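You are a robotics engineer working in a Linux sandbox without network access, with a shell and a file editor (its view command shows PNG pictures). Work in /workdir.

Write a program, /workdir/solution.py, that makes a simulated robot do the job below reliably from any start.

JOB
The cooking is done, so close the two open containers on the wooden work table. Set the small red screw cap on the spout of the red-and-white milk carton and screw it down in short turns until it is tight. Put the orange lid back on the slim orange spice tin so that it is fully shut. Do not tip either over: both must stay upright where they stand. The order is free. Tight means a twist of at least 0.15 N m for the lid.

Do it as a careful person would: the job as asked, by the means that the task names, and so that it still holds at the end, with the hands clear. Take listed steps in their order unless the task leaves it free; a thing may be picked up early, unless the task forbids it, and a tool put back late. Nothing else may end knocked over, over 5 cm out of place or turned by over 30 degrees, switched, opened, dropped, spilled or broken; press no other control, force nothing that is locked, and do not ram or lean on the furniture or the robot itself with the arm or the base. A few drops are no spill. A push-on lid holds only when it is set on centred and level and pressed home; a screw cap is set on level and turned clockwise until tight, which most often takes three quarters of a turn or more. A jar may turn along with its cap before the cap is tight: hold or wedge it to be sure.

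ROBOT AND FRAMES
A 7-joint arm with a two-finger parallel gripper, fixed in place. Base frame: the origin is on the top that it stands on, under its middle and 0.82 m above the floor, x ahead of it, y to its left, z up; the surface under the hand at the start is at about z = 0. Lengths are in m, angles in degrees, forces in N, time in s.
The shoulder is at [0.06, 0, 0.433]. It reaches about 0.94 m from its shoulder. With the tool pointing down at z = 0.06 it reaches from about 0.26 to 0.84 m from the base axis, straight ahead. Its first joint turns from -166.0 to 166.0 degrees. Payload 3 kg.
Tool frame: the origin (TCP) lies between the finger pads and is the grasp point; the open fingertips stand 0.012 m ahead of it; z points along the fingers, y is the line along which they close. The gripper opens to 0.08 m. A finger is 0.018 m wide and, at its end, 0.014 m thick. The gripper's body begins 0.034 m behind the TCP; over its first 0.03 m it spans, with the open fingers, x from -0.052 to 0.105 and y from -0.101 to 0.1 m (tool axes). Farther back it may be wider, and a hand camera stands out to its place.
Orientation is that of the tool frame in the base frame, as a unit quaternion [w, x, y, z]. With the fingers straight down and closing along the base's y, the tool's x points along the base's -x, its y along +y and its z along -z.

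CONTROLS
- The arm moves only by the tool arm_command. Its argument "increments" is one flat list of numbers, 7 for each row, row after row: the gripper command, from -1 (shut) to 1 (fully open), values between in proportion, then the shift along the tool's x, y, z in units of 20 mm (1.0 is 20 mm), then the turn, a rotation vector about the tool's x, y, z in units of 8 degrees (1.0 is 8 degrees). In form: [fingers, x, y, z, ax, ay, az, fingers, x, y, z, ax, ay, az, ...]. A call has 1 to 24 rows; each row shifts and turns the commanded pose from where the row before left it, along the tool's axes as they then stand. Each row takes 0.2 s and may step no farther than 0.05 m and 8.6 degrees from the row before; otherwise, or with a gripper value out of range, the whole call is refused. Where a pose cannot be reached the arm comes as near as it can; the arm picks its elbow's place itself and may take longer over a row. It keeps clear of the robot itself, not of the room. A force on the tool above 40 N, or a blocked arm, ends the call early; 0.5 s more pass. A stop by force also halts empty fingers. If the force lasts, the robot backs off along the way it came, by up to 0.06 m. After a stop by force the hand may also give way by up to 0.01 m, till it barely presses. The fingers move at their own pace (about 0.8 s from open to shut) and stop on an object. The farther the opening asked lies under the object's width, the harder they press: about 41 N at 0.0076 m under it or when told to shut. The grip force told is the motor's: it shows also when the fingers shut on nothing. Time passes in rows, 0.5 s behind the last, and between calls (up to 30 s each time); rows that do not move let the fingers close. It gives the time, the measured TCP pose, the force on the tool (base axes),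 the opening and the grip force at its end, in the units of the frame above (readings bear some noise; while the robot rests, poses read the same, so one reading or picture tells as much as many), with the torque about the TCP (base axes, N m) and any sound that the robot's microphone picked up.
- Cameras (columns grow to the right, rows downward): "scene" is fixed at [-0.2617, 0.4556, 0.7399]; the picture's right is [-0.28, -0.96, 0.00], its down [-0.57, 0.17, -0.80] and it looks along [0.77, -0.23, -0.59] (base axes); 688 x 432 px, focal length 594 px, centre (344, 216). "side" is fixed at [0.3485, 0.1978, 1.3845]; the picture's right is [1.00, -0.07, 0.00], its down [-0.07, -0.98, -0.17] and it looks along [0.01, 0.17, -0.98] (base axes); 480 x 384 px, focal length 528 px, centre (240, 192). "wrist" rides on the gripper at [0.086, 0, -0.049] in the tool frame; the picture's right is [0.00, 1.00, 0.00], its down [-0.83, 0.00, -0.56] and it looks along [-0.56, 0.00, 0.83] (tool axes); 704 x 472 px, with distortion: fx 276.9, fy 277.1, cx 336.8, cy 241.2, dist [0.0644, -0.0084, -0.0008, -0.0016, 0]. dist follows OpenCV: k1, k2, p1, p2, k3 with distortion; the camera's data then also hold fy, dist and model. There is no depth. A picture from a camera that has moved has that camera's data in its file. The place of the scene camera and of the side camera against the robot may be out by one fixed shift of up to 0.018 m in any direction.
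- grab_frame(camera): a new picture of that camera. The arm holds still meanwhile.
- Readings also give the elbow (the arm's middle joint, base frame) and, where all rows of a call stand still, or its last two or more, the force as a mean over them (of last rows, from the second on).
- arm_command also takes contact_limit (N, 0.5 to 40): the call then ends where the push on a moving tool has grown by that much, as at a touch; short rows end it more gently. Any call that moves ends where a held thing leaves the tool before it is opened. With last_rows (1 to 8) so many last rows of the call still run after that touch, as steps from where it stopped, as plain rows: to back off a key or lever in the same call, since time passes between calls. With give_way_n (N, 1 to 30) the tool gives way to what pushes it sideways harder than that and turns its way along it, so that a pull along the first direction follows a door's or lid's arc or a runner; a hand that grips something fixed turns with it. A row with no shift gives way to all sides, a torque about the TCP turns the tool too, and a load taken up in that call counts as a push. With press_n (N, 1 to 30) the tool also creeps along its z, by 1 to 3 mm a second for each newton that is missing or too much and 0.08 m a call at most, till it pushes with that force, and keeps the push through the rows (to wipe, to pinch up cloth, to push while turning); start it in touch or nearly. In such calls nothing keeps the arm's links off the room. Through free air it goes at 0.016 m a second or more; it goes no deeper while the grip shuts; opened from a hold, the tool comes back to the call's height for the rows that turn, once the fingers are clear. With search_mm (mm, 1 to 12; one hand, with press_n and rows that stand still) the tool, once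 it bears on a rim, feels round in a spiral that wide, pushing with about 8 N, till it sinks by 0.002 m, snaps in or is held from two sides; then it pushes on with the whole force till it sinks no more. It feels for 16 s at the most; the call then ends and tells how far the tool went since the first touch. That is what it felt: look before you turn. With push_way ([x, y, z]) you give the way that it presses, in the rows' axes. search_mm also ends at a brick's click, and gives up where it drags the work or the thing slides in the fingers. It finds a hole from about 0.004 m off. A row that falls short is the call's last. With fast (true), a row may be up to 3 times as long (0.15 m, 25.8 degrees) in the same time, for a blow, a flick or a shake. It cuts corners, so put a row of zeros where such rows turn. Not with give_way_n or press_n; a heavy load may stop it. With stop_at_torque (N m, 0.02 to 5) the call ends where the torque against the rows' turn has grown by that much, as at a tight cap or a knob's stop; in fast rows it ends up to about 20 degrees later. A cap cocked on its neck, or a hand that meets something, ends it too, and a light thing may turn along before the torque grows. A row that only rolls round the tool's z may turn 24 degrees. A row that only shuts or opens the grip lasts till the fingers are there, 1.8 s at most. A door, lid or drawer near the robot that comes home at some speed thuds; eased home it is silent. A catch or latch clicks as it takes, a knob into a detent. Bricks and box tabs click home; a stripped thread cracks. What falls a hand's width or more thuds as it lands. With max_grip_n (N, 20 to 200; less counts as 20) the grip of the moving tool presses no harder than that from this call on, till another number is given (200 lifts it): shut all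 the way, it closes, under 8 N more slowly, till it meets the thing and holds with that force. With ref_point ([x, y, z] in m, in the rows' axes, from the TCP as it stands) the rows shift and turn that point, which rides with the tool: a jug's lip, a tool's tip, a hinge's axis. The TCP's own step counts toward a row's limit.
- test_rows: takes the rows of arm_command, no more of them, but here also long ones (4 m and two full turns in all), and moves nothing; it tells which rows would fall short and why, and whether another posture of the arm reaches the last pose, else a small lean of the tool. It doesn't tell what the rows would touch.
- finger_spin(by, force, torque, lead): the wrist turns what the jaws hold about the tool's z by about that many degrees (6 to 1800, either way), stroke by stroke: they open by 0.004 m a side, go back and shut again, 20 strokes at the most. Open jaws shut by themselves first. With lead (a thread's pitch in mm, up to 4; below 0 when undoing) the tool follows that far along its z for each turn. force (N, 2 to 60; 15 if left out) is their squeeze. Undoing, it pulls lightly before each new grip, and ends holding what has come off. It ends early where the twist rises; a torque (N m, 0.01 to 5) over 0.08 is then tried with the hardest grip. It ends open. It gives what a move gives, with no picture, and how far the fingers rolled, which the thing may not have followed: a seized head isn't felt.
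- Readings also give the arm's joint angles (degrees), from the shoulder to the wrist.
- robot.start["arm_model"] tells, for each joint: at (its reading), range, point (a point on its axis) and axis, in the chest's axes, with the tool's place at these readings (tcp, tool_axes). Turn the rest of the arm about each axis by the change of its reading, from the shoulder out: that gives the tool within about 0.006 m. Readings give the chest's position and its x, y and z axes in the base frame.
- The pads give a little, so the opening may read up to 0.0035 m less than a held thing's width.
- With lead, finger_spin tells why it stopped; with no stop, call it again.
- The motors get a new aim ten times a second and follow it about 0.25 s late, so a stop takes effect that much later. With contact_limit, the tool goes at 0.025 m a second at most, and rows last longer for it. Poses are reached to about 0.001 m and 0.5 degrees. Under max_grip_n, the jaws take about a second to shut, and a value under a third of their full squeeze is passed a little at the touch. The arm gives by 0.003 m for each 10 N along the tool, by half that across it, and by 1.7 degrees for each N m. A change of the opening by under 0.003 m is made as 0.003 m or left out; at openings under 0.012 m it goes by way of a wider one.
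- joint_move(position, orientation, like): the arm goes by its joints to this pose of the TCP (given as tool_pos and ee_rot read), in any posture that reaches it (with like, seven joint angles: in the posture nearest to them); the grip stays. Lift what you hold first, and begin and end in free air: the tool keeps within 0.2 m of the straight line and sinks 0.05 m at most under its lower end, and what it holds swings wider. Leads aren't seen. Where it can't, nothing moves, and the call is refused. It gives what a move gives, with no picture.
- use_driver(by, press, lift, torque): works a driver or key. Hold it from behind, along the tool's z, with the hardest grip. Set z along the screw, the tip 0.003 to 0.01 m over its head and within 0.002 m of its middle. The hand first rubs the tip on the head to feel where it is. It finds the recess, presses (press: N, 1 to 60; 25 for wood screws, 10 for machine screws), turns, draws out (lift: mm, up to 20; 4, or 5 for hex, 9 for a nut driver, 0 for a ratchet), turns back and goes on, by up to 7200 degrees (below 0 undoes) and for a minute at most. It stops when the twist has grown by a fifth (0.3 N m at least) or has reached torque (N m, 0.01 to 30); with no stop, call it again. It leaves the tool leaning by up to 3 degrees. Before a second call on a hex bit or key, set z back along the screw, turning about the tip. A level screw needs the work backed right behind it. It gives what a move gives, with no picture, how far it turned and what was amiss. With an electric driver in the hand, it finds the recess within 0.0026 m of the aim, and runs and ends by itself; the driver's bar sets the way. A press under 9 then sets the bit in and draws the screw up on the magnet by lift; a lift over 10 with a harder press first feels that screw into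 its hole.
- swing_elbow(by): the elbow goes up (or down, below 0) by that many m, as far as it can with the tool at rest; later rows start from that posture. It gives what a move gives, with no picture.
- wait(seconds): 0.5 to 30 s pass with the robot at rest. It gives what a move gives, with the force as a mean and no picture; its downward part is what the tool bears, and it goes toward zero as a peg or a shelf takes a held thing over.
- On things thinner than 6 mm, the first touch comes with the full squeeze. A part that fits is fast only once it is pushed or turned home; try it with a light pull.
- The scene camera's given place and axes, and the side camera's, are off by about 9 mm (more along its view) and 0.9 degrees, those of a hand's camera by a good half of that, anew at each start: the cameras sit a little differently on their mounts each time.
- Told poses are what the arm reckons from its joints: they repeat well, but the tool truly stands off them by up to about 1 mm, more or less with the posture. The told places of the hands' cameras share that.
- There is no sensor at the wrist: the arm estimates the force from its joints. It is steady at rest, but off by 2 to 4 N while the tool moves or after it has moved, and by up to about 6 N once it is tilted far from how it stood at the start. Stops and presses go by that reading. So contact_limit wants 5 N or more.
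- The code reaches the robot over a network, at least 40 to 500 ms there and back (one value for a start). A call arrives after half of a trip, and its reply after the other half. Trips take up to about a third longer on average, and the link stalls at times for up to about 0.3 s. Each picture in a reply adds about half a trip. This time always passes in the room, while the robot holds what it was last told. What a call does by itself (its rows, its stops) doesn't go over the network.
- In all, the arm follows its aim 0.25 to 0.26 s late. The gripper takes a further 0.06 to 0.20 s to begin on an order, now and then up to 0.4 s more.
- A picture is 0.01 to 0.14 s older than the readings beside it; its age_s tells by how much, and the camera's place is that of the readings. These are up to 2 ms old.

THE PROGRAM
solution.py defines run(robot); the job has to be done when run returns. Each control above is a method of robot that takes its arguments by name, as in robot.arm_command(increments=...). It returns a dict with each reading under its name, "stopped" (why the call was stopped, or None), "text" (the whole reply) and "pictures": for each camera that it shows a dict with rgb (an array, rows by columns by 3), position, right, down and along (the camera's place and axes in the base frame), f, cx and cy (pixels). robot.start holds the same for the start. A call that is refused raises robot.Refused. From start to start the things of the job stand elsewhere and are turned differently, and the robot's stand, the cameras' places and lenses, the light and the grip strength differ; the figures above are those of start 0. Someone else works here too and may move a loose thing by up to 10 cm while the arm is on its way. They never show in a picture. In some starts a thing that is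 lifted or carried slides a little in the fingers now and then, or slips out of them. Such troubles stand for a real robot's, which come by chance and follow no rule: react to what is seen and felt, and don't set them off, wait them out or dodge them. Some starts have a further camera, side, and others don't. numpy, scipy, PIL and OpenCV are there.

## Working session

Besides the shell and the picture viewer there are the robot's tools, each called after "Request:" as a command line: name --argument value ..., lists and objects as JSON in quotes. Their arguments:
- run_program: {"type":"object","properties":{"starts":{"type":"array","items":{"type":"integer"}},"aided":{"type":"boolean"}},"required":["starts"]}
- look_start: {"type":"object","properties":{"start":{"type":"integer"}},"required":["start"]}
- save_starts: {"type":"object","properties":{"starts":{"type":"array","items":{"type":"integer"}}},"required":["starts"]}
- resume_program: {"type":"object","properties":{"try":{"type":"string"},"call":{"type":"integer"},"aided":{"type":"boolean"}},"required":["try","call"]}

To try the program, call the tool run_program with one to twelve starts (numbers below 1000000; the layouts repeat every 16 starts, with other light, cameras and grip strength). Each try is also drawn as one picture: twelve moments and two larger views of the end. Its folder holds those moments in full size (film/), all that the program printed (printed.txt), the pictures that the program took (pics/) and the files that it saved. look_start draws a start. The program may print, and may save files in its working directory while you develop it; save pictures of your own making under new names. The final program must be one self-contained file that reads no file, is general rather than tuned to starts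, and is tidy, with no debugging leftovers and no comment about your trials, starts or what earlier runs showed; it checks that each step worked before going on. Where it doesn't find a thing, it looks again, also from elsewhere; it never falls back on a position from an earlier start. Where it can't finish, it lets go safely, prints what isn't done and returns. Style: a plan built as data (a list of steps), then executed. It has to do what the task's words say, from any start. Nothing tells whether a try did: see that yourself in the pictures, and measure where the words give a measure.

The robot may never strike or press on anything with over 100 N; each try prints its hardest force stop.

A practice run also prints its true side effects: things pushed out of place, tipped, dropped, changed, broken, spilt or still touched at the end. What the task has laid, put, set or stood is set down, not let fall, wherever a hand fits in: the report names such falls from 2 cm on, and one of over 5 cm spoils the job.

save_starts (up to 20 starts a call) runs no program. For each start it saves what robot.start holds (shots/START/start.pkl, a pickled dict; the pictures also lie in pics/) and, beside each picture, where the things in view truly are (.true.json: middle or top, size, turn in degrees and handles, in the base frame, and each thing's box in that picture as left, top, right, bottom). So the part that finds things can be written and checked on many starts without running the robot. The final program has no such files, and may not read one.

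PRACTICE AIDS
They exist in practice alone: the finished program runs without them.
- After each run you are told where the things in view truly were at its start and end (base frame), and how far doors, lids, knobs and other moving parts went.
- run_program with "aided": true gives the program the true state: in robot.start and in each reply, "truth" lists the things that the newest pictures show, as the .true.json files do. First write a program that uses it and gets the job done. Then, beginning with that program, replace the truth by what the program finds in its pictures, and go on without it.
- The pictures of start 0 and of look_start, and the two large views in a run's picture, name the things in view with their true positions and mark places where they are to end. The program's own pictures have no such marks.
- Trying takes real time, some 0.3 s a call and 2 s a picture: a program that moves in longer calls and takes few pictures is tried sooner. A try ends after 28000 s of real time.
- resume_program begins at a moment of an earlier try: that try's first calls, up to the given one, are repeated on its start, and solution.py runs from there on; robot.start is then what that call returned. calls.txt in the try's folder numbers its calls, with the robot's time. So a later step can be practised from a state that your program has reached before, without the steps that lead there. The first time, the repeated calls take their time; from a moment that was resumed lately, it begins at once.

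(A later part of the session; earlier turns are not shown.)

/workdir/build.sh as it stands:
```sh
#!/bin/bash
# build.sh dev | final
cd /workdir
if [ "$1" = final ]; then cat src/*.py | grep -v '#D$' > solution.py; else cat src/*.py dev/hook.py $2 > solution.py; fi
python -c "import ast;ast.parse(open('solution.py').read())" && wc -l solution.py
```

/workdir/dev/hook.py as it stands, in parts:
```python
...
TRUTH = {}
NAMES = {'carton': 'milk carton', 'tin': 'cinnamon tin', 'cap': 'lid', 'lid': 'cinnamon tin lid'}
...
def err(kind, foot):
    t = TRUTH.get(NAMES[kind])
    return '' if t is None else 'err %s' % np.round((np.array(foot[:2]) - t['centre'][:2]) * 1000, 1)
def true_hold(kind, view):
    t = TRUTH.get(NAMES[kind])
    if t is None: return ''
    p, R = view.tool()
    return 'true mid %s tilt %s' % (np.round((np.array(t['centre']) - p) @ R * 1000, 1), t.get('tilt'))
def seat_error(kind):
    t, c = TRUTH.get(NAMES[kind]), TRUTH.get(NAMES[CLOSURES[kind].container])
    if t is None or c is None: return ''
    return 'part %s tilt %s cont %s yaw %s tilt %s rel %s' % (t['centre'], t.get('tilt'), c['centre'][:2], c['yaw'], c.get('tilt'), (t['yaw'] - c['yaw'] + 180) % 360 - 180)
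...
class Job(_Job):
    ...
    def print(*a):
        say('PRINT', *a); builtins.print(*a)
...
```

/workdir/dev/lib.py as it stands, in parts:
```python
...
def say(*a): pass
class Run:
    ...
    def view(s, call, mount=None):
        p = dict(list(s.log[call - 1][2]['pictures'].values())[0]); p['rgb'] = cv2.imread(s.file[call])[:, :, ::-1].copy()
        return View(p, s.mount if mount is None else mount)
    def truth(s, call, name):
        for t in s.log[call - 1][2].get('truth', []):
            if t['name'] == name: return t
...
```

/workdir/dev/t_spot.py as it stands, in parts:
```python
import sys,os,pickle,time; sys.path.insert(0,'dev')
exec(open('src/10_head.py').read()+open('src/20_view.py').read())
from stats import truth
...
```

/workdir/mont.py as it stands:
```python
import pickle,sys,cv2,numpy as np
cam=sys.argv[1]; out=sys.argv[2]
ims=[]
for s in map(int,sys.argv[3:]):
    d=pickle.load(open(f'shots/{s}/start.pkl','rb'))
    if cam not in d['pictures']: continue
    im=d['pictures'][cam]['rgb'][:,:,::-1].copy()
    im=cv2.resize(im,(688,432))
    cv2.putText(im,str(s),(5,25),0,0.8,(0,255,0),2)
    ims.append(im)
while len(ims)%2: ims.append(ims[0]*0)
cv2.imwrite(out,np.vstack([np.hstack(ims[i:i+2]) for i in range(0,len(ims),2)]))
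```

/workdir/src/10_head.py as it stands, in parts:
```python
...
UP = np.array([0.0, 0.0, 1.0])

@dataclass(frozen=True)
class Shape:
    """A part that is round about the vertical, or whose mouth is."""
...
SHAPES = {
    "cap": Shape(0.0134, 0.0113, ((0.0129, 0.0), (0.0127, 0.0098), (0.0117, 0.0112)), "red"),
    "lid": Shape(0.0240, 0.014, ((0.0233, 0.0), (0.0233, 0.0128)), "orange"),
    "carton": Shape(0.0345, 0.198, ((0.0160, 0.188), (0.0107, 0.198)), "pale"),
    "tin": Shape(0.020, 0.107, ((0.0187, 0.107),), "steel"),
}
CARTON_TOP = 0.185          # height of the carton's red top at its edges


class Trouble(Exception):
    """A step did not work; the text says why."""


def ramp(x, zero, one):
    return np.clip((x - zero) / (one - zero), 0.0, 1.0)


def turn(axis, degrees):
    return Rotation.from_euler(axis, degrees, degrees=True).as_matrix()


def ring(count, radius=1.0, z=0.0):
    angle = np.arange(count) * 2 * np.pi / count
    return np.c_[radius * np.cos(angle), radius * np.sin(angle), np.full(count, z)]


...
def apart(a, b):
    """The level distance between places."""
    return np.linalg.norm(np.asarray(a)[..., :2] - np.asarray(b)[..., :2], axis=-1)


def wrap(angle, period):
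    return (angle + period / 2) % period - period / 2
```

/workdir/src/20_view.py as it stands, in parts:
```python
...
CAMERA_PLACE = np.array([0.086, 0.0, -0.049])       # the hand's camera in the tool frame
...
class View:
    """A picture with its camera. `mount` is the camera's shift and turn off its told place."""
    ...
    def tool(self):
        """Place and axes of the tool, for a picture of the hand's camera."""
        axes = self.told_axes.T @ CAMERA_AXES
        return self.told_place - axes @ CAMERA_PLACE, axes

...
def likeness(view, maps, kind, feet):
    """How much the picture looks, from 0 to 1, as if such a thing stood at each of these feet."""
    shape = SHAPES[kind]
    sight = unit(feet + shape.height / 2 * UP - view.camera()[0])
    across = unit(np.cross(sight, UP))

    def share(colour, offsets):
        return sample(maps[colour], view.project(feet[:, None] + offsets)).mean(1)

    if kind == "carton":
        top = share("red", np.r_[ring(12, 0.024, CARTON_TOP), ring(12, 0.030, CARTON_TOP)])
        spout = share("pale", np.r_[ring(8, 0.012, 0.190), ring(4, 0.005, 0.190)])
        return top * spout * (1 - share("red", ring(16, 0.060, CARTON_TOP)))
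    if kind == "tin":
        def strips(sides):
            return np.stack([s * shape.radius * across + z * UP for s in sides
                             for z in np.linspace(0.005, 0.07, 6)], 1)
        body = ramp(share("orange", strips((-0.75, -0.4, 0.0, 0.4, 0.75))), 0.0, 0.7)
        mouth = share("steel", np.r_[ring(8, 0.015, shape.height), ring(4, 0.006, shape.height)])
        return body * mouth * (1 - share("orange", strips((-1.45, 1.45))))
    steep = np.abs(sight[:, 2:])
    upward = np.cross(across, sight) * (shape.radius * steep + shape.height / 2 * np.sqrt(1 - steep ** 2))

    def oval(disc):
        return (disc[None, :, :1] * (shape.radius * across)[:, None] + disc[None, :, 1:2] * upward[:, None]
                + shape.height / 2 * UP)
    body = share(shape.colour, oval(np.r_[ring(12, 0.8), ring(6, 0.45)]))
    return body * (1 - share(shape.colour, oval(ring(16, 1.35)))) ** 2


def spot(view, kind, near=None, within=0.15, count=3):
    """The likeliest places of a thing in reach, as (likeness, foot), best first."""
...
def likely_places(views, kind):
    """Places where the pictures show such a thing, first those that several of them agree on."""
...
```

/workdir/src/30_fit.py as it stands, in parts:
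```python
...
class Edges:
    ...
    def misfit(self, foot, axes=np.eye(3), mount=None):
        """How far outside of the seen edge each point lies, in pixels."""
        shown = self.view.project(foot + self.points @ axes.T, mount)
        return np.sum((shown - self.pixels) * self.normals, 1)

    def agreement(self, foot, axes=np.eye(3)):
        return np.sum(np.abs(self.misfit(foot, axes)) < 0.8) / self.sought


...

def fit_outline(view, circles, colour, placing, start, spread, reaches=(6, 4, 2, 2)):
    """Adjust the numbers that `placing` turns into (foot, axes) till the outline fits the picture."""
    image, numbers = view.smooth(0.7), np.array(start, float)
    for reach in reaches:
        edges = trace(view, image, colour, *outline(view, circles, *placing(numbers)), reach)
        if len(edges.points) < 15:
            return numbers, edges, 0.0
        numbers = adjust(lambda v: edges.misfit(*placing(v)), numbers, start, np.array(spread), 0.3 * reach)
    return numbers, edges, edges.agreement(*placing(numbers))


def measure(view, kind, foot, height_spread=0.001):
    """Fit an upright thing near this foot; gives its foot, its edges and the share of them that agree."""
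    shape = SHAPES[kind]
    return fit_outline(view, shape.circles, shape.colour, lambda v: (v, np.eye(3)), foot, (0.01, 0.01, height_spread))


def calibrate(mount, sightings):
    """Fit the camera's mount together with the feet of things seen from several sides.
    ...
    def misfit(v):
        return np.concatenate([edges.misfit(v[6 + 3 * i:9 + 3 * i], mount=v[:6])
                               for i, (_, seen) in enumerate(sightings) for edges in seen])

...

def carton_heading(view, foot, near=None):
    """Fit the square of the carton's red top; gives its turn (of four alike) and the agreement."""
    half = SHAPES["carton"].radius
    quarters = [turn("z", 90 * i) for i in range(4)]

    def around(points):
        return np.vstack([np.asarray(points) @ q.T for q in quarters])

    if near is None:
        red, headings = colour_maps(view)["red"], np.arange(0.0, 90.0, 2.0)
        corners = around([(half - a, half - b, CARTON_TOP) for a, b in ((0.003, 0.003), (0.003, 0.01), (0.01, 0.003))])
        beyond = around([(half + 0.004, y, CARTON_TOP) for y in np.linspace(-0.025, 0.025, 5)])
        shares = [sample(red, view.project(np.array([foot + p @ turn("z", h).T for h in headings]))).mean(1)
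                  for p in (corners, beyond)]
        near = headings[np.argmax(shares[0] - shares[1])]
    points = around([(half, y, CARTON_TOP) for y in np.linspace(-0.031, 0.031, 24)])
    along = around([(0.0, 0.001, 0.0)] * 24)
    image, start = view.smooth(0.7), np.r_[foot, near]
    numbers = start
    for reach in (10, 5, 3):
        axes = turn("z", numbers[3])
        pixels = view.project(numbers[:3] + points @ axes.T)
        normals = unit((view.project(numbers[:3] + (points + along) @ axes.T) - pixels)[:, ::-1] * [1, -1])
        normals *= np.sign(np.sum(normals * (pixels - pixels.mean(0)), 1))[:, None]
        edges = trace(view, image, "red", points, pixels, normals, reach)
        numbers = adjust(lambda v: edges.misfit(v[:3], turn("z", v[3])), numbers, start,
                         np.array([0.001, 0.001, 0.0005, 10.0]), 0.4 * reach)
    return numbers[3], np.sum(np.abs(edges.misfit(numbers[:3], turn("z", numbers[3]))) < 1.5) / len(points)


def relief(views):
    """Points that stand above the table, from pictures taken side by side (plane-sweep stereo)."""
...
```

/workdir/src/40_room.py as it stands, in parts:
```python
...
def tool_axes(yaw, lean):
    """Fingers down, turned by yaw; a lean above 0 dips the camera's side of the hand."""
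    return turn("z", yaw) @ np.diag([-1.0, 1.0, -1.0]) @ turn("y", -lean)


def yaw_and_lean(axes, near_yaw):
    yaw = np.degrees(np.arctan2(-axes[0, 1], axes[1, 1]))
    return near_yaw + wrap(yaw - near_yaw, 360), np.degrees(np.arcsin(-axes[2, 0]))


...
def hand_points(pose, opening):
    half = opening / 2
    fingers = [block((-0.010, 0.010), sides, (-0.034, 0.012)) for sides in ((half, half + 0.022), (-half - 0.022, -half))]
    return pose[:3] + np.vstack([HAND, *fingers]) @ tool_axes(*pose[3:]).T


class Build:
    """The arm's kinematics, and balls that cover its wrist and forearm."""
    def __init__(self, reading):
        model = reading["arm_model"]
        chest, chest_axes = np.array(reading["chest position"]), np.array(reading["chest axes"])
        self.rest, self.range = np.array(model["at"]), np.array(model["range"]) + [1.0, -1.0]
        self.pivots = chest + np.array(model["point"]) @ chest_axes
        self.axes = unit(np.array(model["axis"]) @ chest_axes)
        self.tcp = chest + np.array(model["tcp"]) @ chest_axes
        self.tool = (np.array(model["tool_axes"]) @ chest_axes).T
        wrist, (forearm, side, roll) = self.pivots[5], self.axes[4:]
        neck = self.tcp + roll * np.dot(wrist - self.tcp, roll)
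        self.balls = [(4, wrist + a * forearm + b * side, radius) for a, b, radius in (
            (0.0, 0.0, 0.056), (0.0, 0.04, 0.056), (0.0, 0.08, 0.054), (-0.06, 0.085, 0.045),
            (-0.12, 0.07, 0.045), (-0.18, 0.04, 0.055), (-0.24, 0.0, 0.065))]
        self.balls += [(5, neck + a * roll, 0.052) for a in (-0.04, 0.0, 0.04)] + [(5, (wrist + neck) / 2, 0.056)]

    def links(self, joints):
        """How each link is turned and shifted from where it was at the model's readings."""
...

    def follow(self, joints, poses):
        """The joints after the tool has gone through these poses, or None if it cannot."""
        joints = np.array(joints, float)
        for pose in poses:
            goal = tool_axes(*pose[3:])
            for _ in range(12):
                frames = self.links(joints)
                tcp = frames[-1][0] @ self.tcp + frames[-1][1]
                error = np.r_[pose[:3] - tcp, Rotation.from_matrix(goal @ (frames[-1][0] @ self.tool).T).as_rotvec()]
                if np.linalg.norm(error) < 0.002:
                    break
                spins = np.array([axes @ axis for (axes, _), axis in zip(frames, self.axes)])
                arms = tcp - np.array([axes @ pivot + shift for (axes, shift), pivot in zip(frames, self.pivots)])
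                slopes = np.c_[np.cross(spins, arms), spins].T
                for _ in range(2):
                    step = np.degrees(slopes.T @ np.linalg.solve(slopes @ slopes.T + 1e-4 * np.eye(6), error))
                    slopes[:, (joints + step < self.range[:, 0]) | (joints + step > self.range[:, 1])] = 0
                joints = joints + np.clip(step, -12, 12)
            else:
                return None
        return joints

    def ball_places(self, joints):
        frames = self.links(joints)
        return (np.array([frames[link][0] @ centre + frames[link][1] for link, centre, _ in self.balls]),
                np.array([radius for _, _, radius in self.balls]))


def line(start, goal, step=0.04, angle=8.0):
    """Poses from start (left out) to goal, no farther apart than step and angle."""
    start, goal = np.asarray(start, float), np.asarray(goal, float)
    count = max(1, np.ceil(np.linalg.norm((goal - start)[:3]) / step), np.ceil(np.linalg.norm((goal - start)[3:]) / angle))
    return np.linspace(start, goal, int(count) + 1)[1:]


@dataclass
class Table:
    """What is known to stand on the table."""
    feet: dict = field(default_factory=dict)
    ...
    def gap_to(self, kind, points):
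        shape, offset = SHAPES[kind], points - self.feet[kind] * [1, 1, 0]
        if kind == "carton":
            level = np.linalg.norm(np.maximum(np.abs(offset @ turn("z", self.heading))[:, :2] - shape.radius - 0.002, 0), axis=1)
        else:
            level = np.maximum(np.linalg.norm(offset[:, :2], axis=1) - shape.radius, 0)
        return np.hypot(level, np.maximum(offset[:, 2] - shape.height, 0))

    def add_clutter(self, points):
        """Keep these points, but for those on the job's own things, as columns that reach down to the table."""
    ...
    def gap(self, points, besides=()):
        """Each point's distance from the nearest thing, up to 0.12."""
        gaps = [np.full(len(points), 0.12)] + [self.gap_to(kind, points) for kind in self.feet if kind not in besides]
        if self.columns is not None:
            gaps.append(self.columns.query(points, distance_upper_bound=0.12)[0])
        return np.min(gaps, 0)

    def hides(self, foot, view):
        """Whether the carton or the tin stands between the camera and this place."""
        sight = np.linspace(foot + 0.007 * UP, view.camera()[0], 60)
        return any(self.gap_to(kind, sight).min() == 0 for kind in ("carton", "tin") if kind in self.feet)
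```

View /workdir/runs/013_start5/film.png

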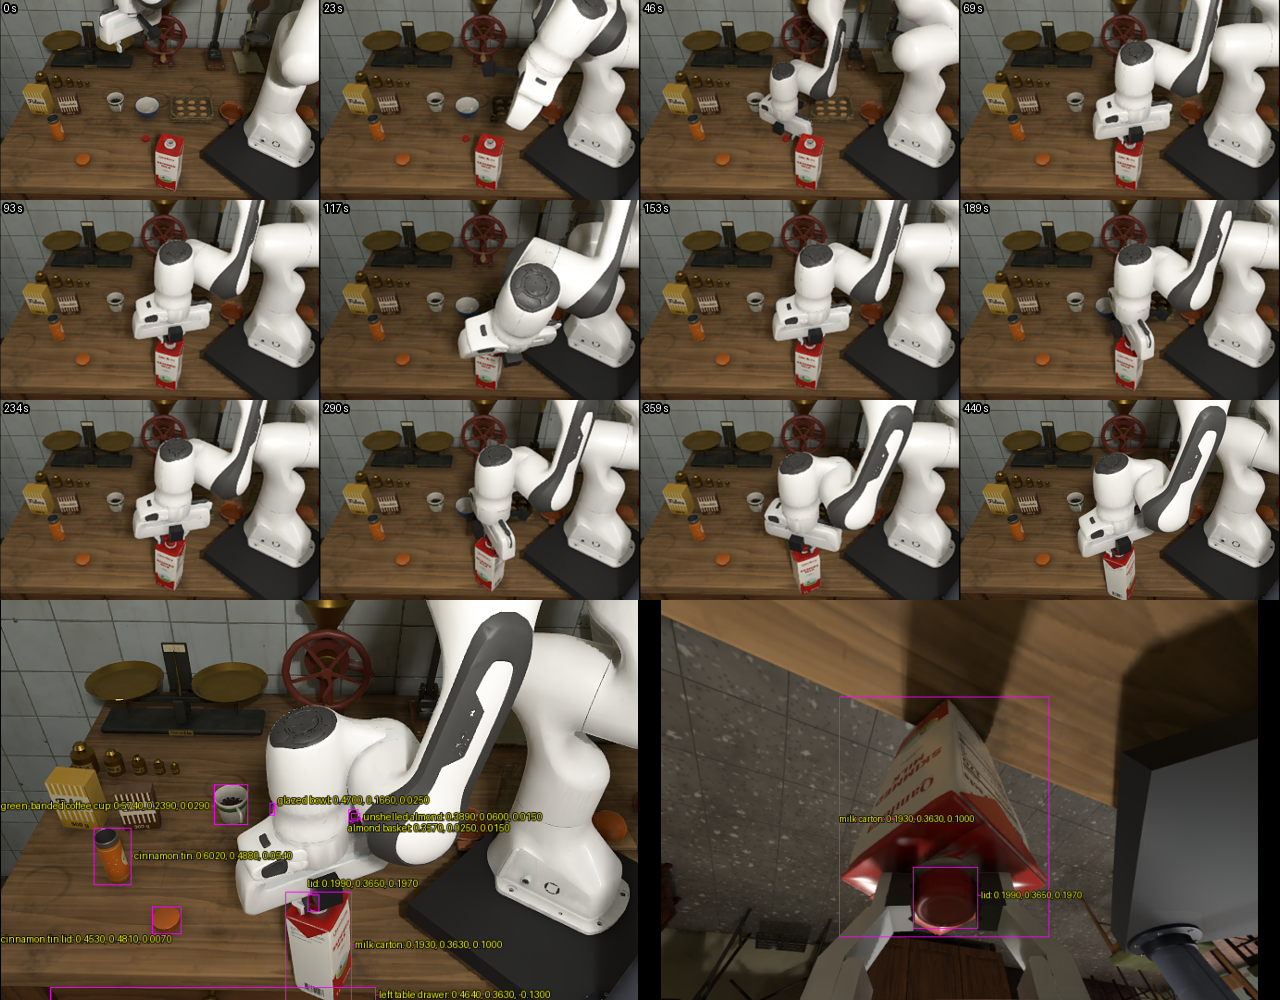

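```bash
cd /workdir && python - <<'EOF'
s=open('src/30_fit.py').read()
s=s.replace('''def carton_heading(view, foot, near=None):
    """Fit the square of the carton's red top; gives its turn (of four alike) and the agreement."""''','''def fit_top(view, foot, near=None):
    """Fit the square of the carton's red top; gives the foot, the turn (of four alike) and the agreement."""''')
s=s.replace("np.array([0.001, 0.001, 0.0005, 10.0]), 0.4 * reach)","np.array([0.002, 0.002, 0.0001, 10.0]), 0.4 * reach)")
s=s.replace('''    return numbers[3], np.sum(np.abs(edges.misfit(numbers[:3], turn("z", numbers[3]))) < 1.5) / len(points)''',
'''    return numbers[:3], numbers[3], edges.agreement(numbers[:3], turn("z", numbers[3]), 1.5)''')
s=s.replace('''    def agreement(self, foot, axes=np.eye(3)):
        return np.sum(np.abs(self.misfit(foot, axes)) < 0.8) / self.sought''','''    def agreement(self, foot, axes=np.eye(3), tolerance=0.8):
        return np.sum(np.abs(self.misfit(foot, axes)) < tolerance) / self.sought''')
open('src/30_fit.py','w').write(s)
EOF
cat > dev/t_top.py <<'EOF'
import sys; sys.path.insert(0,'dev')
from lib import *
r=Run('012')
f0=np.array([0.1969,0.3216,0])
for c in (7,9,11,13,33,67,71,75,87,113,116):
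    v=r.view(c); f,_,a=measure(v,'carton',f0,0.0002); g,h,b=fit_top(v,f0); R=v.tool()[1]
    print(c,'spout',np.round((f-f0)@R*1000,1),round(a,2),'top',np.round((g-f0)@R*1000,1),round(h,1),round(b,2))
E=[];F=[]
for c in sorted(r.file):
    if 220<c<381:
        v=r.view(c); t=r.truth(c,'lid'); m=r.truth(c,'milk carton')
        if not t or not m: continue
        tf=np.r_[t['centre'][:2],0]; g,h,b=fit_top(v,f0,m['yaw']%90); R=v.tool()[1]
        k,e,a=fit_outline(v,((0.016,0.188),),'pale',lambda x:(x,np.eye(3)),f0,(0.002,0.002,0.0001),(8,4,2,2))
        E.append((g-tf)@R*1000); F.append((k-tf)@R*1000)
        if c%5==0: print(c,'top',np.round(E[-1],1),round(wrap(h-m['yaw'],90),1),round(b,2),'flange',np.round(F[-1],1),round(a,2))
print(np.mean(E,0),np.std(E,0),np.mean(F,0),np.std(F,0))
EOF
python dev/t_top.py; python dev/lib.py 012 3 2 220,200,460,400 221 254 270 356 371 379
```

```text
7 spout [ 0.3 -0.1  0. ] 0.96 top [-0.1 -0.1  0.1] 27.8 0.55
9 spout [-0. -0.  0.] 1.0 top [-1.6 -0.6  0.2] 27.3 0.74
11 spout [-0.  -0.1  0. ] 1.0 top [-0.1  0.3 -0. ] 27.1 0.69
13 spout [0.1 0.3 0. ] 0.9 top [-2.   1.   0.1] 26.9 0.69
33 spout [0.2 0.2 0.1] 1.0 top [ 0.1 -0.9  0.1] 27.5 0.56
67 spout [-0.1 -0.1 -0. ] 1.0 top [-0.8 -0.1 -0.3] 27.3 0.69
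71 spout [-0.2  0.1  0. ] 1.0 top [-0.1  0.3 -0.1] 27.5 0.57
75 spout [0.2 0.  0.1] 1.0 top [-0.1 -0.  -0.1] 27.6 0.66
87 spout [-0.  -0.1  0. ] 1.0 top [-0.1 -0.3 -0.1] 27.3 0.62
113 spout [0.  0.2 0.1] 0.6 top [ 0.1  0.9 -0.1] 28.3 0.6
116 spout [-0.1  0.1  0.1] 0.58 top [ 0.2  0.4 -0. ] 27.6 0.52
225 top [ 0.5  0.6 -0.1] -0.6 0.51 flange [-0.1  0.3 -0. ] 0.34
245 top [-2.3 -1.3  0. ] 3.6 0.33 flange [-0.7  0.2  0. ] 0.51
250 top [-0.2  1.3 -0.1] -0.1 0.49 flange [-0.2  0.7  0. ] 0.44
260 top [ 1.4  0.5 -0.1] -1.1 0.56 flange [0.3 0.6 0. ] 0.58
270 top [-0.6 -1.7  0. ] -0.2 0.65 flange [-0.1  0.   0. ] 0.48
280 top [-1.7 -0.7  0.2] -0.8 0.65 flange [ 0.3 -0.1  0. ] 0.49
295 top [-0.2  0.8 -0.1] -0.7 0.58 flange [-0.7  0.6  0. ] 0.43
305 top [ 1.7 -0.2 -0.2] -0.2 0.47 flange [0.6 0.3 0. ] 0.51
315 top [-1.4 -1.4  0.2] -0.4 0.69 flange [ 0.3 -0.2  0. ] 0.41
325 top [ 1.  -1.3 -0. ] -0.3 0.39 flange [-0.7  0.4  0. ] 0.52
340 top [ 1.3  0.6 -0.1] -0.9 0.53 flange [0.5 0.3 0. ] 0.43
350 top [ 1.3  0.5 -0.2] -0.1 0.52 flange [0.1 0.7 0. ] 0.43
360 top [ 1.  -0.6  0. ] -0.2 0.46 flange [1.1 0.8 0. ] 0.34
375 top [ 1.   0.7 -0.1] -1.1 0.79 flange [0.6 0.6 0. ] 0.56
380 top [ 1.   0.7 -0.1] -1.1 0.79 flange [0.6 0.7 0. ] 0.51
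[-0.1532  0.216  -0.0662] [1.2629 1.0124 0.0996] [-0.1954  0.4764  0.011 ] [0.4726 0.3215 0.0135]
```

View /workdir/v/a.png

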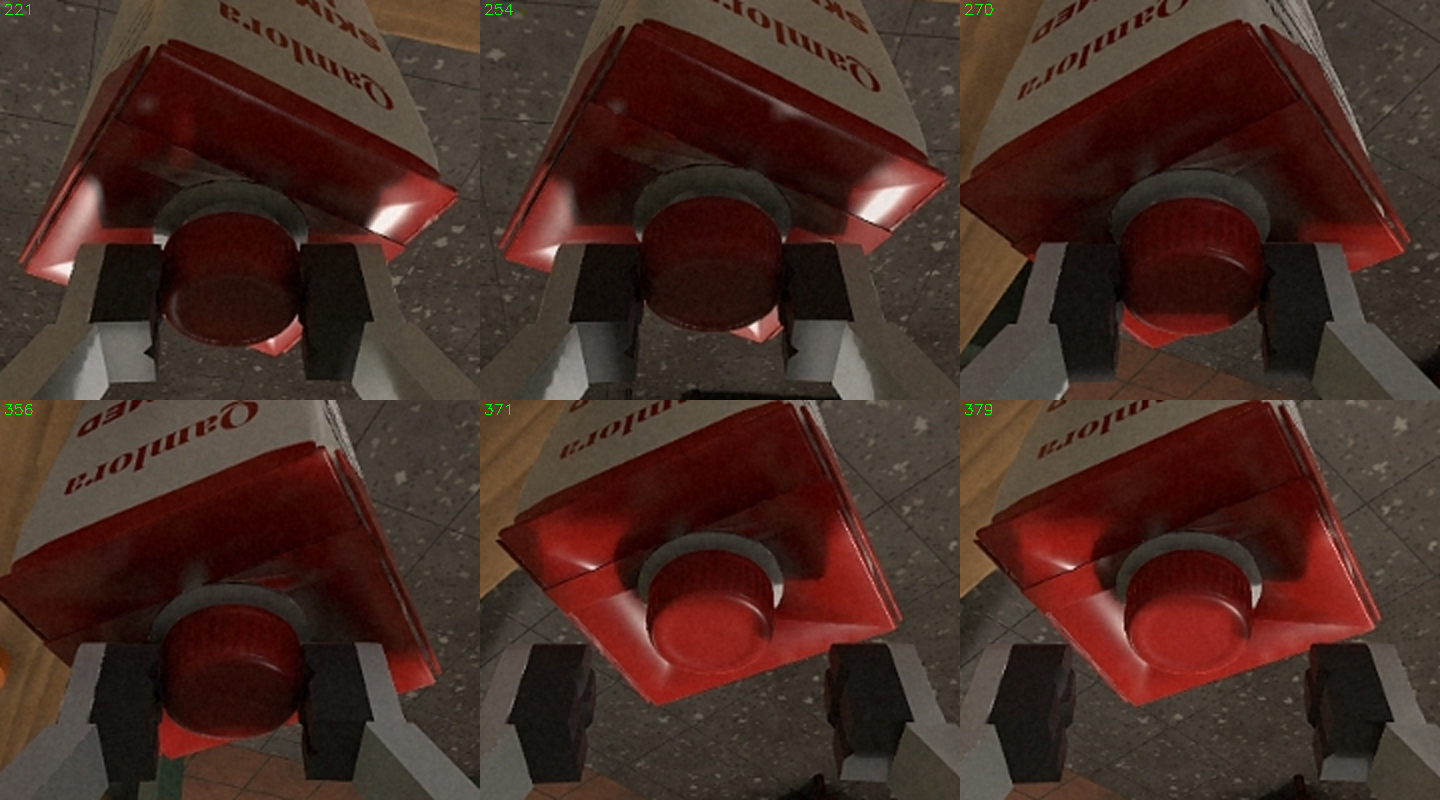

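```bash
cd /workdir && python - <<'EOF'
import json,glob,numpy as np
T={}
for f in glob.glob('shots/*/pics/*.true.json'):
    s=int(f.split('/')[1])%16
    for t in json.load(open(f))['things']:
        top=t.get('foot_top_z',[0,0])[1]
        if top>0.11 and t['name']!='milk carton': T.setdefault(t['name'],set()).add((round(float(np.hypot(*t['centre'][:2])),2),round(float(np.degrees(np.arctan2(t['centre'][1],t['centre'][0])))),top))
for n,v in T.items(): print(n,sorted(v))
import pickle
d=pickle.load(open('shots/5/start.pkl','rb')); print(d['arm_model']['range'], d['arm_model']['at'])
EOF
python mont.py scene v/a.png 1 6 10 15 9 14
```

```text
noodle box [(0.86, 30, 0.12)]
[[-164.0, 164.0], [-99.0, 99.0], [-164.0, 164.0], [6.0, 174.0], [-164.0, 164.0], [-33.0, 179.0], [-209.0, 119.0]] [30.16, -12.86, 1.97, 141.6, 0.56, 51.29, 31.75]
```

View /workdir/v/a.png

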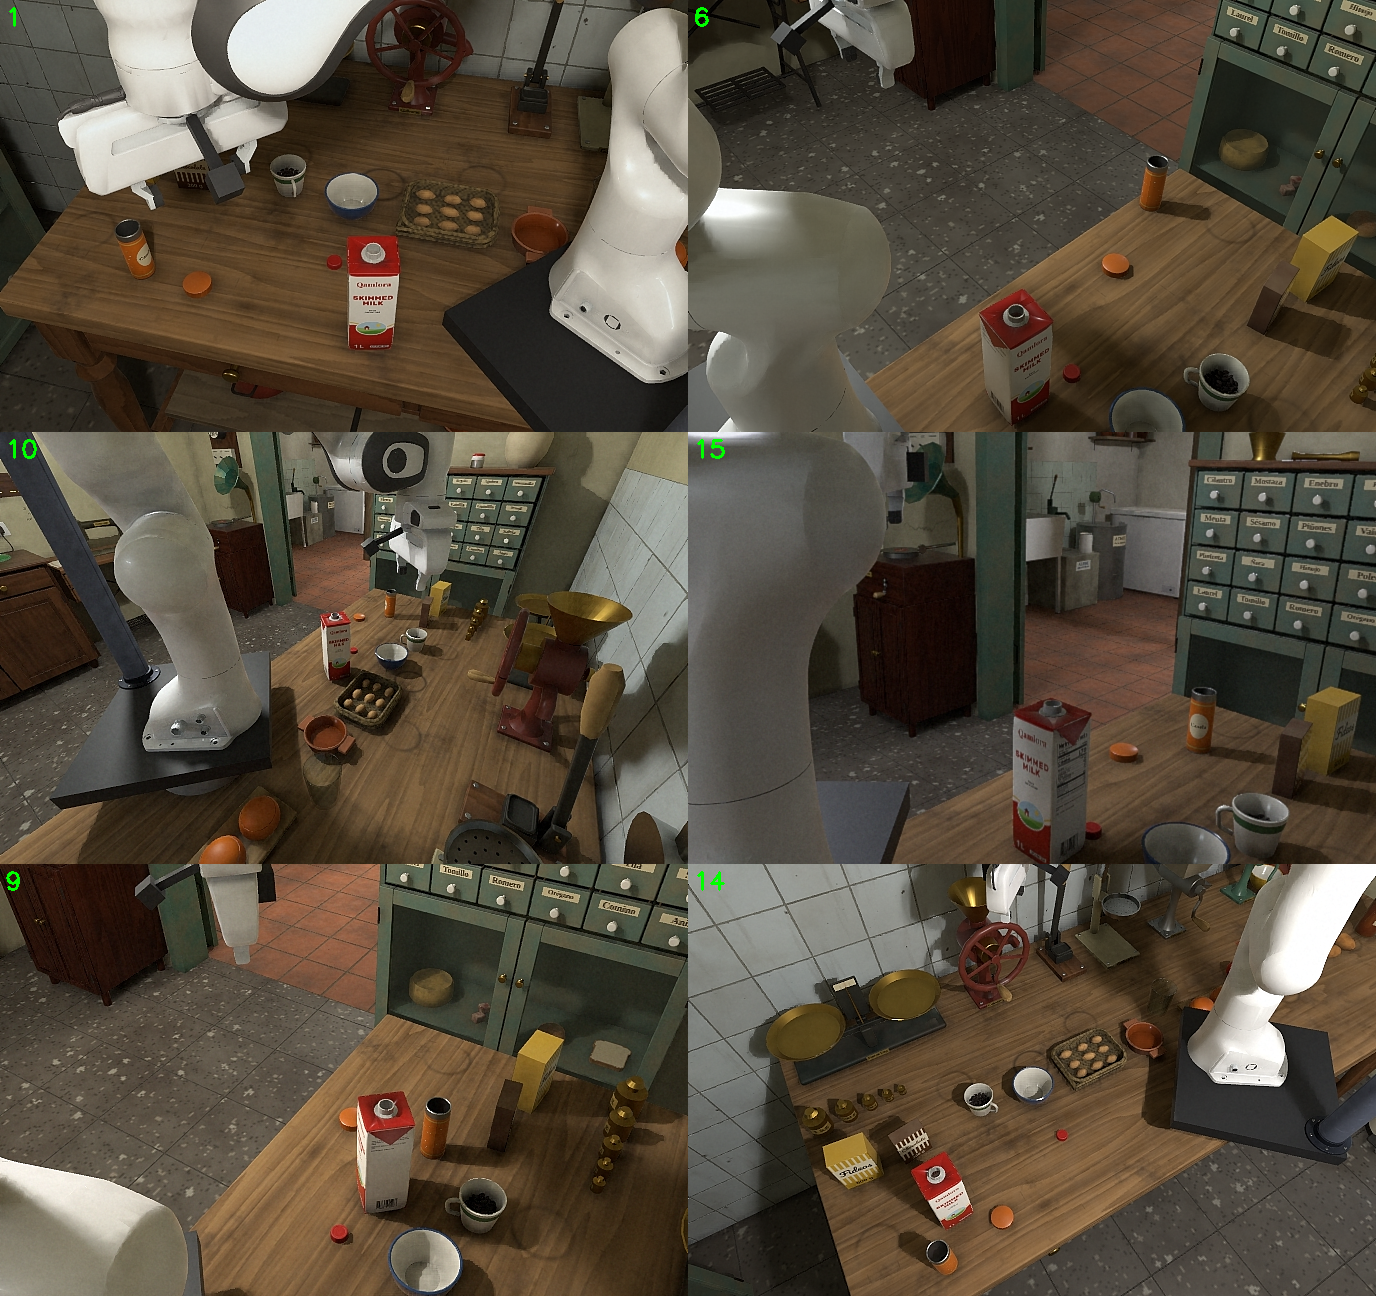

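```bash
cd /workdir && python - <<'EOF'
s=open('src/10_head.py').read()
s=s.replace('''    """A step did not work; the text says why."""
''','''    """A step did not work; the text says why, and `back_to` the stage to take the work up from."""

    def __init__(self, text, back_to=None):
        super().__init__(text)
        self.back_to = back_to
''')
s=s.replace('''def wrap(angle, period):''','''def azimuth(place):
    return np.degrees(np.arctan2(place[1], place[0]))


def wrap(angle, period):''')
s=s.replace("CARTON_TOP = 0.185          # height of the carton's red top at its edges","CARTON_TOP = 0.185          # height of the carton's red top at its edges\nFLANGE = SHAPES[\"carton\"].circles[0]")
open('src/10_head.py','w').write(s)

s=open('src/20_view.py').read()
s=s.replace('''        spout = share("pale", np.r_[ring(8, 0.012, 0.190), ring(4, 0.005, 0.190)])
''','''        spout = ramp(share("pale", ring(12, 0.013, 0.190)), 0.0, 0.8)
''')
s=s.replace('''        def strips(sides):
            return np.stack([s * shape.radius * across + z * UP for s in sides
                             for z in np.linspace(0.005, 0.07, 6)], 1)
''','''        def strips(sides):
            return np.stack([shape.radius * (s * across + np.sqrt(max(0, 1 - s * s)) * np.cross(across, UP)) + z * UP
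                             for s in sides for z in np.linspace(0.01, 0.08, 6)], 1)
''')
open('src/20_view.py','w').write(s)

s=open('src/30_fit.py').read()
s=s.replace('''    """Fit the square of the carton's red top; gives the foot, the turn (of four alike) and the agreement."""''','''    """Fit the square of the carton's red top; gives its turn (of four alike) and the agreement."""''').replace('def fit_top','def carton_heading')
s=s.replace("np.array([0.002, 0.002, 0.0001, 10.0]), 0.4 * reach)","np.array([0.001, 0.001, 0.0005, 10.0]), 0.4 * reach)")
s=s.replace("return numbers[:3], numbers[3], edges","return numbers[3], edges")
s=s.replace('''def measure(view, kind, foot, height_spread=0.001):
    """Fit an upright thing near this foot; gives its foot, its edges and the share of them that agree."""
    shape = SHAPES[kind]
    return fit_outline(view, shape.circles, shape.colour, lambda v: (v, np.eye(3)), foot, (0.01, 0.01, height_spread))
''','''def upright(foot):
    return foot, np.eye(3)


def measure(view, kind, foot, height_spread=0.0001):
    """Fit a thing that stands near this foot; gives its foot, its edges and the share of them that agree."""
    shape = SHAPES[kind]
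    return fit_outline(view, shape.circles, shape.colour, upright, foot * [1, 1, 0], (0.01, 0.01, height_spread),
                       (8, 5, 3, 2, 2))
''')
s=s.replace("def fit_outline(view, circles, colour, placing, start, spread, reaches=(6, 4, 2, 2)):","def fit_outline(view, circles, colour, placing, start, spread, reaches):")
open('src/30_fit.py','w').write(s)

s=open('src/40_room.py').read()
old=s[s.index("    def follow(self, joints, poses):"):s.index("    def ball_places")]
new='''    def solve(self, joints, pose, locked=()):
        """The joints for a pose that lie nearest to these, or None if there are none."""
        goal = tool_axes(*pose[3:])
        for _ in range(30):
            frames = self.links(joints)
            tcp = frames[-1][0] @ self.tcp + frames[-1][1]
            error = np.r_[pose[:3] - tcp, Rotation.from_matrix(goal @ (frames[-1][0] @ self.tool).T).as_rotvec()]
            if np.linalg.norm(error) < 0.002:
                return joints if np.all((joints > self.range[:, 0]) & (joints < self.range[:, 1])) else None
            spins = np.array([axes @ axis for (axes, _), axis in zip(frames, self.axes)])
            arms = tcp - np.array([axes @ pivot + shift for (axes, shift), pivot in zip(frames, self.pivots)])
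            slopes = np.c_[np.cross(spins, arms), spins].T
            slopes[:, list(locked)] = 0
            step = np.degrees(slopes.T @ np.linalg.solve(slopes @ slopes.T + 1e-4 * np.eye(6), error))
            joints = joints + step * min(1.0, 15 / np.abs(step).max())
        return None

    def follow(self, poses):
        """The joints at each of these poses, with the elbow up at the first; None if one is out of reach."""
        bearing = azimuth(poses[0])
        joints = self.solve(np.array([bearing, 10, 0, 125, 0, 45, bearing - poses[0][3]]), poses[0], locked=(2,))
        stops = [joints]
        for start, goal in zip(poses, poses[1:]):
            for pose in line(start, goal, 0.06, 15.0):
                if joints is not None:
                    joints = self.solve(joints, pose)
            stops.append(joints)
        return None if joints is None else stops

'''
s=s.replace(old,new)
old=s[s.index("def line(start"):s.index("@dataclass\nclass Table")]
new='''def line(start, goal, step=0.04, angle=8.0):
    """Poses from start (left out) to goal, no farther apart than step and angle, in an arc round the base."""
    first, last = (np.r_[np.hypot(*pose[:2]), np.radians(azimuth(pose)), pose[2:]] for pose in (start, goal))
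    way = (last - first) * [1, max(first[0], last[0]), 1, 1, 1]
    count = int(np.ceil(max(1, np.linalg.norm(way[:3]) / step, np.linalg.norm(way[3:]) / angle)))
    polar = np.linspace(first, last, count + 1)[1:]
    return np.c_[polar[:, 0] * np.cos(polar[:, 1]), polar[:, 0] * np.sin(polar[:, 1]), polar[:, 2:]]


'''
s=s.replace(old,new)
s=s.replace('np.array(model["range"]) + [1.0, -1.0]','np.array(model["range"]) + [2.0, -2.0]')
open('src/40_room.py','w').write(s)
EOF
cat > src/50_arm.py <<'EOF'


# ---------------------------------------------------------------- moving

TRAVEL = 0.27       # the tool crosses the table at this height or above
TOUCH = 6.0         # a push of this size counts as a touch
GIVE = 0.00025      # the tool is sent this much lower for each newton of push that is missing


def raised(pose, by):
    return pose + np.array([0.0, 0.0, by, 0.0, 0.0])


def at_height(pose, z):
    return raised(pose, z - pose[2])


def yaws_at(place):
    """The yaws that the wrist's range allows over a place."""
    return azimuth(place) + np.arange(-95.0, 186.0, 10.0)


class Arm:
    """Sends the tool through poses of the base frame. `pose` is where it was sent, `seen` where a look found it."""

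    def __init__(self, robot):
        self.robot, self.build, self.reading = robot, Build(robot.start), robot.start
        self.pose, self.seen, self.axes = np.zeros(5), np.zeros(5), np.eye(3)
        self.opening, self.mount, self.unloaded, self.sounds = 0.08, np.zeros(6), 0.0, []
        self.look()

    def look(self):
        """Take a picture; where the tool stands off by more than the arm's resolution, reckon from there."""
        view = View(self.robot.grab_frame(camera="wrist")["pictures"]["wrist"], self.mount)
        (place, axes), joints = view.tool(), self.reading["joint angles"]
        self.seen = np.r_[place, yaw_and_lean(axes, joints[0] + joints[2] - joints[6])]
        shifted, sunk = apart(self.seen, self.pose) > 0.0009, abs(place[2] - self.pose[2]) > 0.0007
        turned = Rotation.from_matrix(axes @ self.axes.T).magnitude() > np.radians(0.7)
        self.pose = np.where([shifted, shifted, sunk, turned, turned], self.seen, self.pose)
        self.axes = axes if turned else self.axes
        return view

    def send(self, poses, **options):
        """Go through the poses, one row each; False if the arm stopped on its way."""
        for first in range(0, len(poses), 24):
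            rows = []
            for pose in poses[first:first + 24]:
                axes = tool_axes(*pose[3:])
                rows += [self.opening / 0.04 - 1, *((pose - self.pose)[:3] @ self.axes / 0.02),
                         *(Rotation.from_matrix(self.axes.T @ axes).as_rotvec(degrees=True) / 8)]
                self.pose, self.axes = pose, axes
            self.reading = self.robot.arm_command(increments=[round(float(x), 5) for x in rows], **options)
            self.sounds.append(str(self.reading.get("heard", "")))
            if self.reading["stopped"] or np.linalg.norm(self.reading["tool_pos"] - self.pose[:3]) > 0.008:
                say("   stopped:", (self.reading["stopped"] or self.reading["text"].split("elbow")[1])[:150], self.reading["tool_pos"], self.pose, self.reading["wrist_force"]) #D
                self.look()
                return False
        return True

    def go(self, goal, step=0.04, angle=8.0, rests=0, **options):
        if not self.send([*line(self.pose, goal, step, angle), *[goal] * rests], **options):
            raise Trouble(f"the arm did not get there: {self.reading['stopped'] or 'out of reach'}")

    def lift_elbow(self):
        if abs(self.reading["joint angles"][2]) > 12:
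            say("   swing from", self.reading["joint angles"], self.pose) #D
            self.reading = self.robot.swing_elbow(by=0.3)
            self.look()
            say("   swing to", self.reading["joint angles"], self.seen) #D

    def travel(self, goal):
        """Go up, across and down to a pose."""
        height = max(self.pose[2], goal[2], TRAVEL)
        if height > self.pose[2] + 0.003:
            self.go(at_height(self.pose, height), 0.025)
        self.go(at_height(goal, height))
        self.lift_elbow()
        if height > goal[2] + 0.003:
            self.go(goal, 0.025)

    def joints_at(self, goal, *further):
        """The joints after travelling to a pose and at further ones; None where out of reach."""
        stops = self.build.follow([at_height(goal, max(goal[2], TRAVEL)), goal, *further])
        return stops and stops[1:]

    def settle(self, goal):
        """Come to a pose nearby as exactly as the arm can, and take the force there for no push."""
        for _ in range(4):
            self.go(goal, 0.01, rests=2)
            view = self.look()
            if apart(self.seen, goal) < 0.0006:
                break
            self.pose = np.r_[0.4 * goal[:2] + 0.6 * self.seen[:2], self.pose[2:]]
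        self.unloaded += self.push()
        return view

    def push(self):
        return self.reading.get("mean force", self.reading["wrist_force"])[2] - self.unloaded

    def lower(self, by, at_least):
        """Go straight down slowly, or till something is touched; touches before `at_least` are noise."""
        start = self.pose
        for _ in range(3):
            touched = not self.send(line(self.pose, raised(start, -by), 0.0007), contact_limit=TOUCH)
            if not touched or self.pose[2] < start[2] - at_least:
                break
        return self.look()

    def bear(self, force, goal):
        """Turn and shift sideways to a pose, going down or up so as to push with a force."""
        missing = force - self.push()
        depth = GIVE * np.clip(missing, -12.0, 7.0) * (abs(missing) > 1.5)
        self.go(at_height(goal, self.pose[2] - depth), angle=5.0, rests=2)
        return self.look()

    def press(self, force, goal):
        """Bring the push up or down to a force."""
        for _ in range(8):
            view = self.bear(force, goal)
            if abs(force - self.push()) < 2.5:
                break
        return view

    def grip(self, opening):
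        self.opening = opening
        self.send([self.pose], max_grip_n=200)
        return self.reading["gripper_width"]
EOF
cat > src/60_job.py <<'EOF'


# ---------------------------------------------------------------- the job

class Stage(IntEnum):
    """How far a part has come."""
    UNKNOWN = 0
    CAMERA_READY = 1
    LOOSE = 2
    HELD = 3
    SET_ON = 4
    HOME = 5
    CHECKED = 6


@dataclass(frozen=True)
class Closure:
    """A part's container, and the heights of the part's underside on it."""
    container: str
    set_on: float
    home: float


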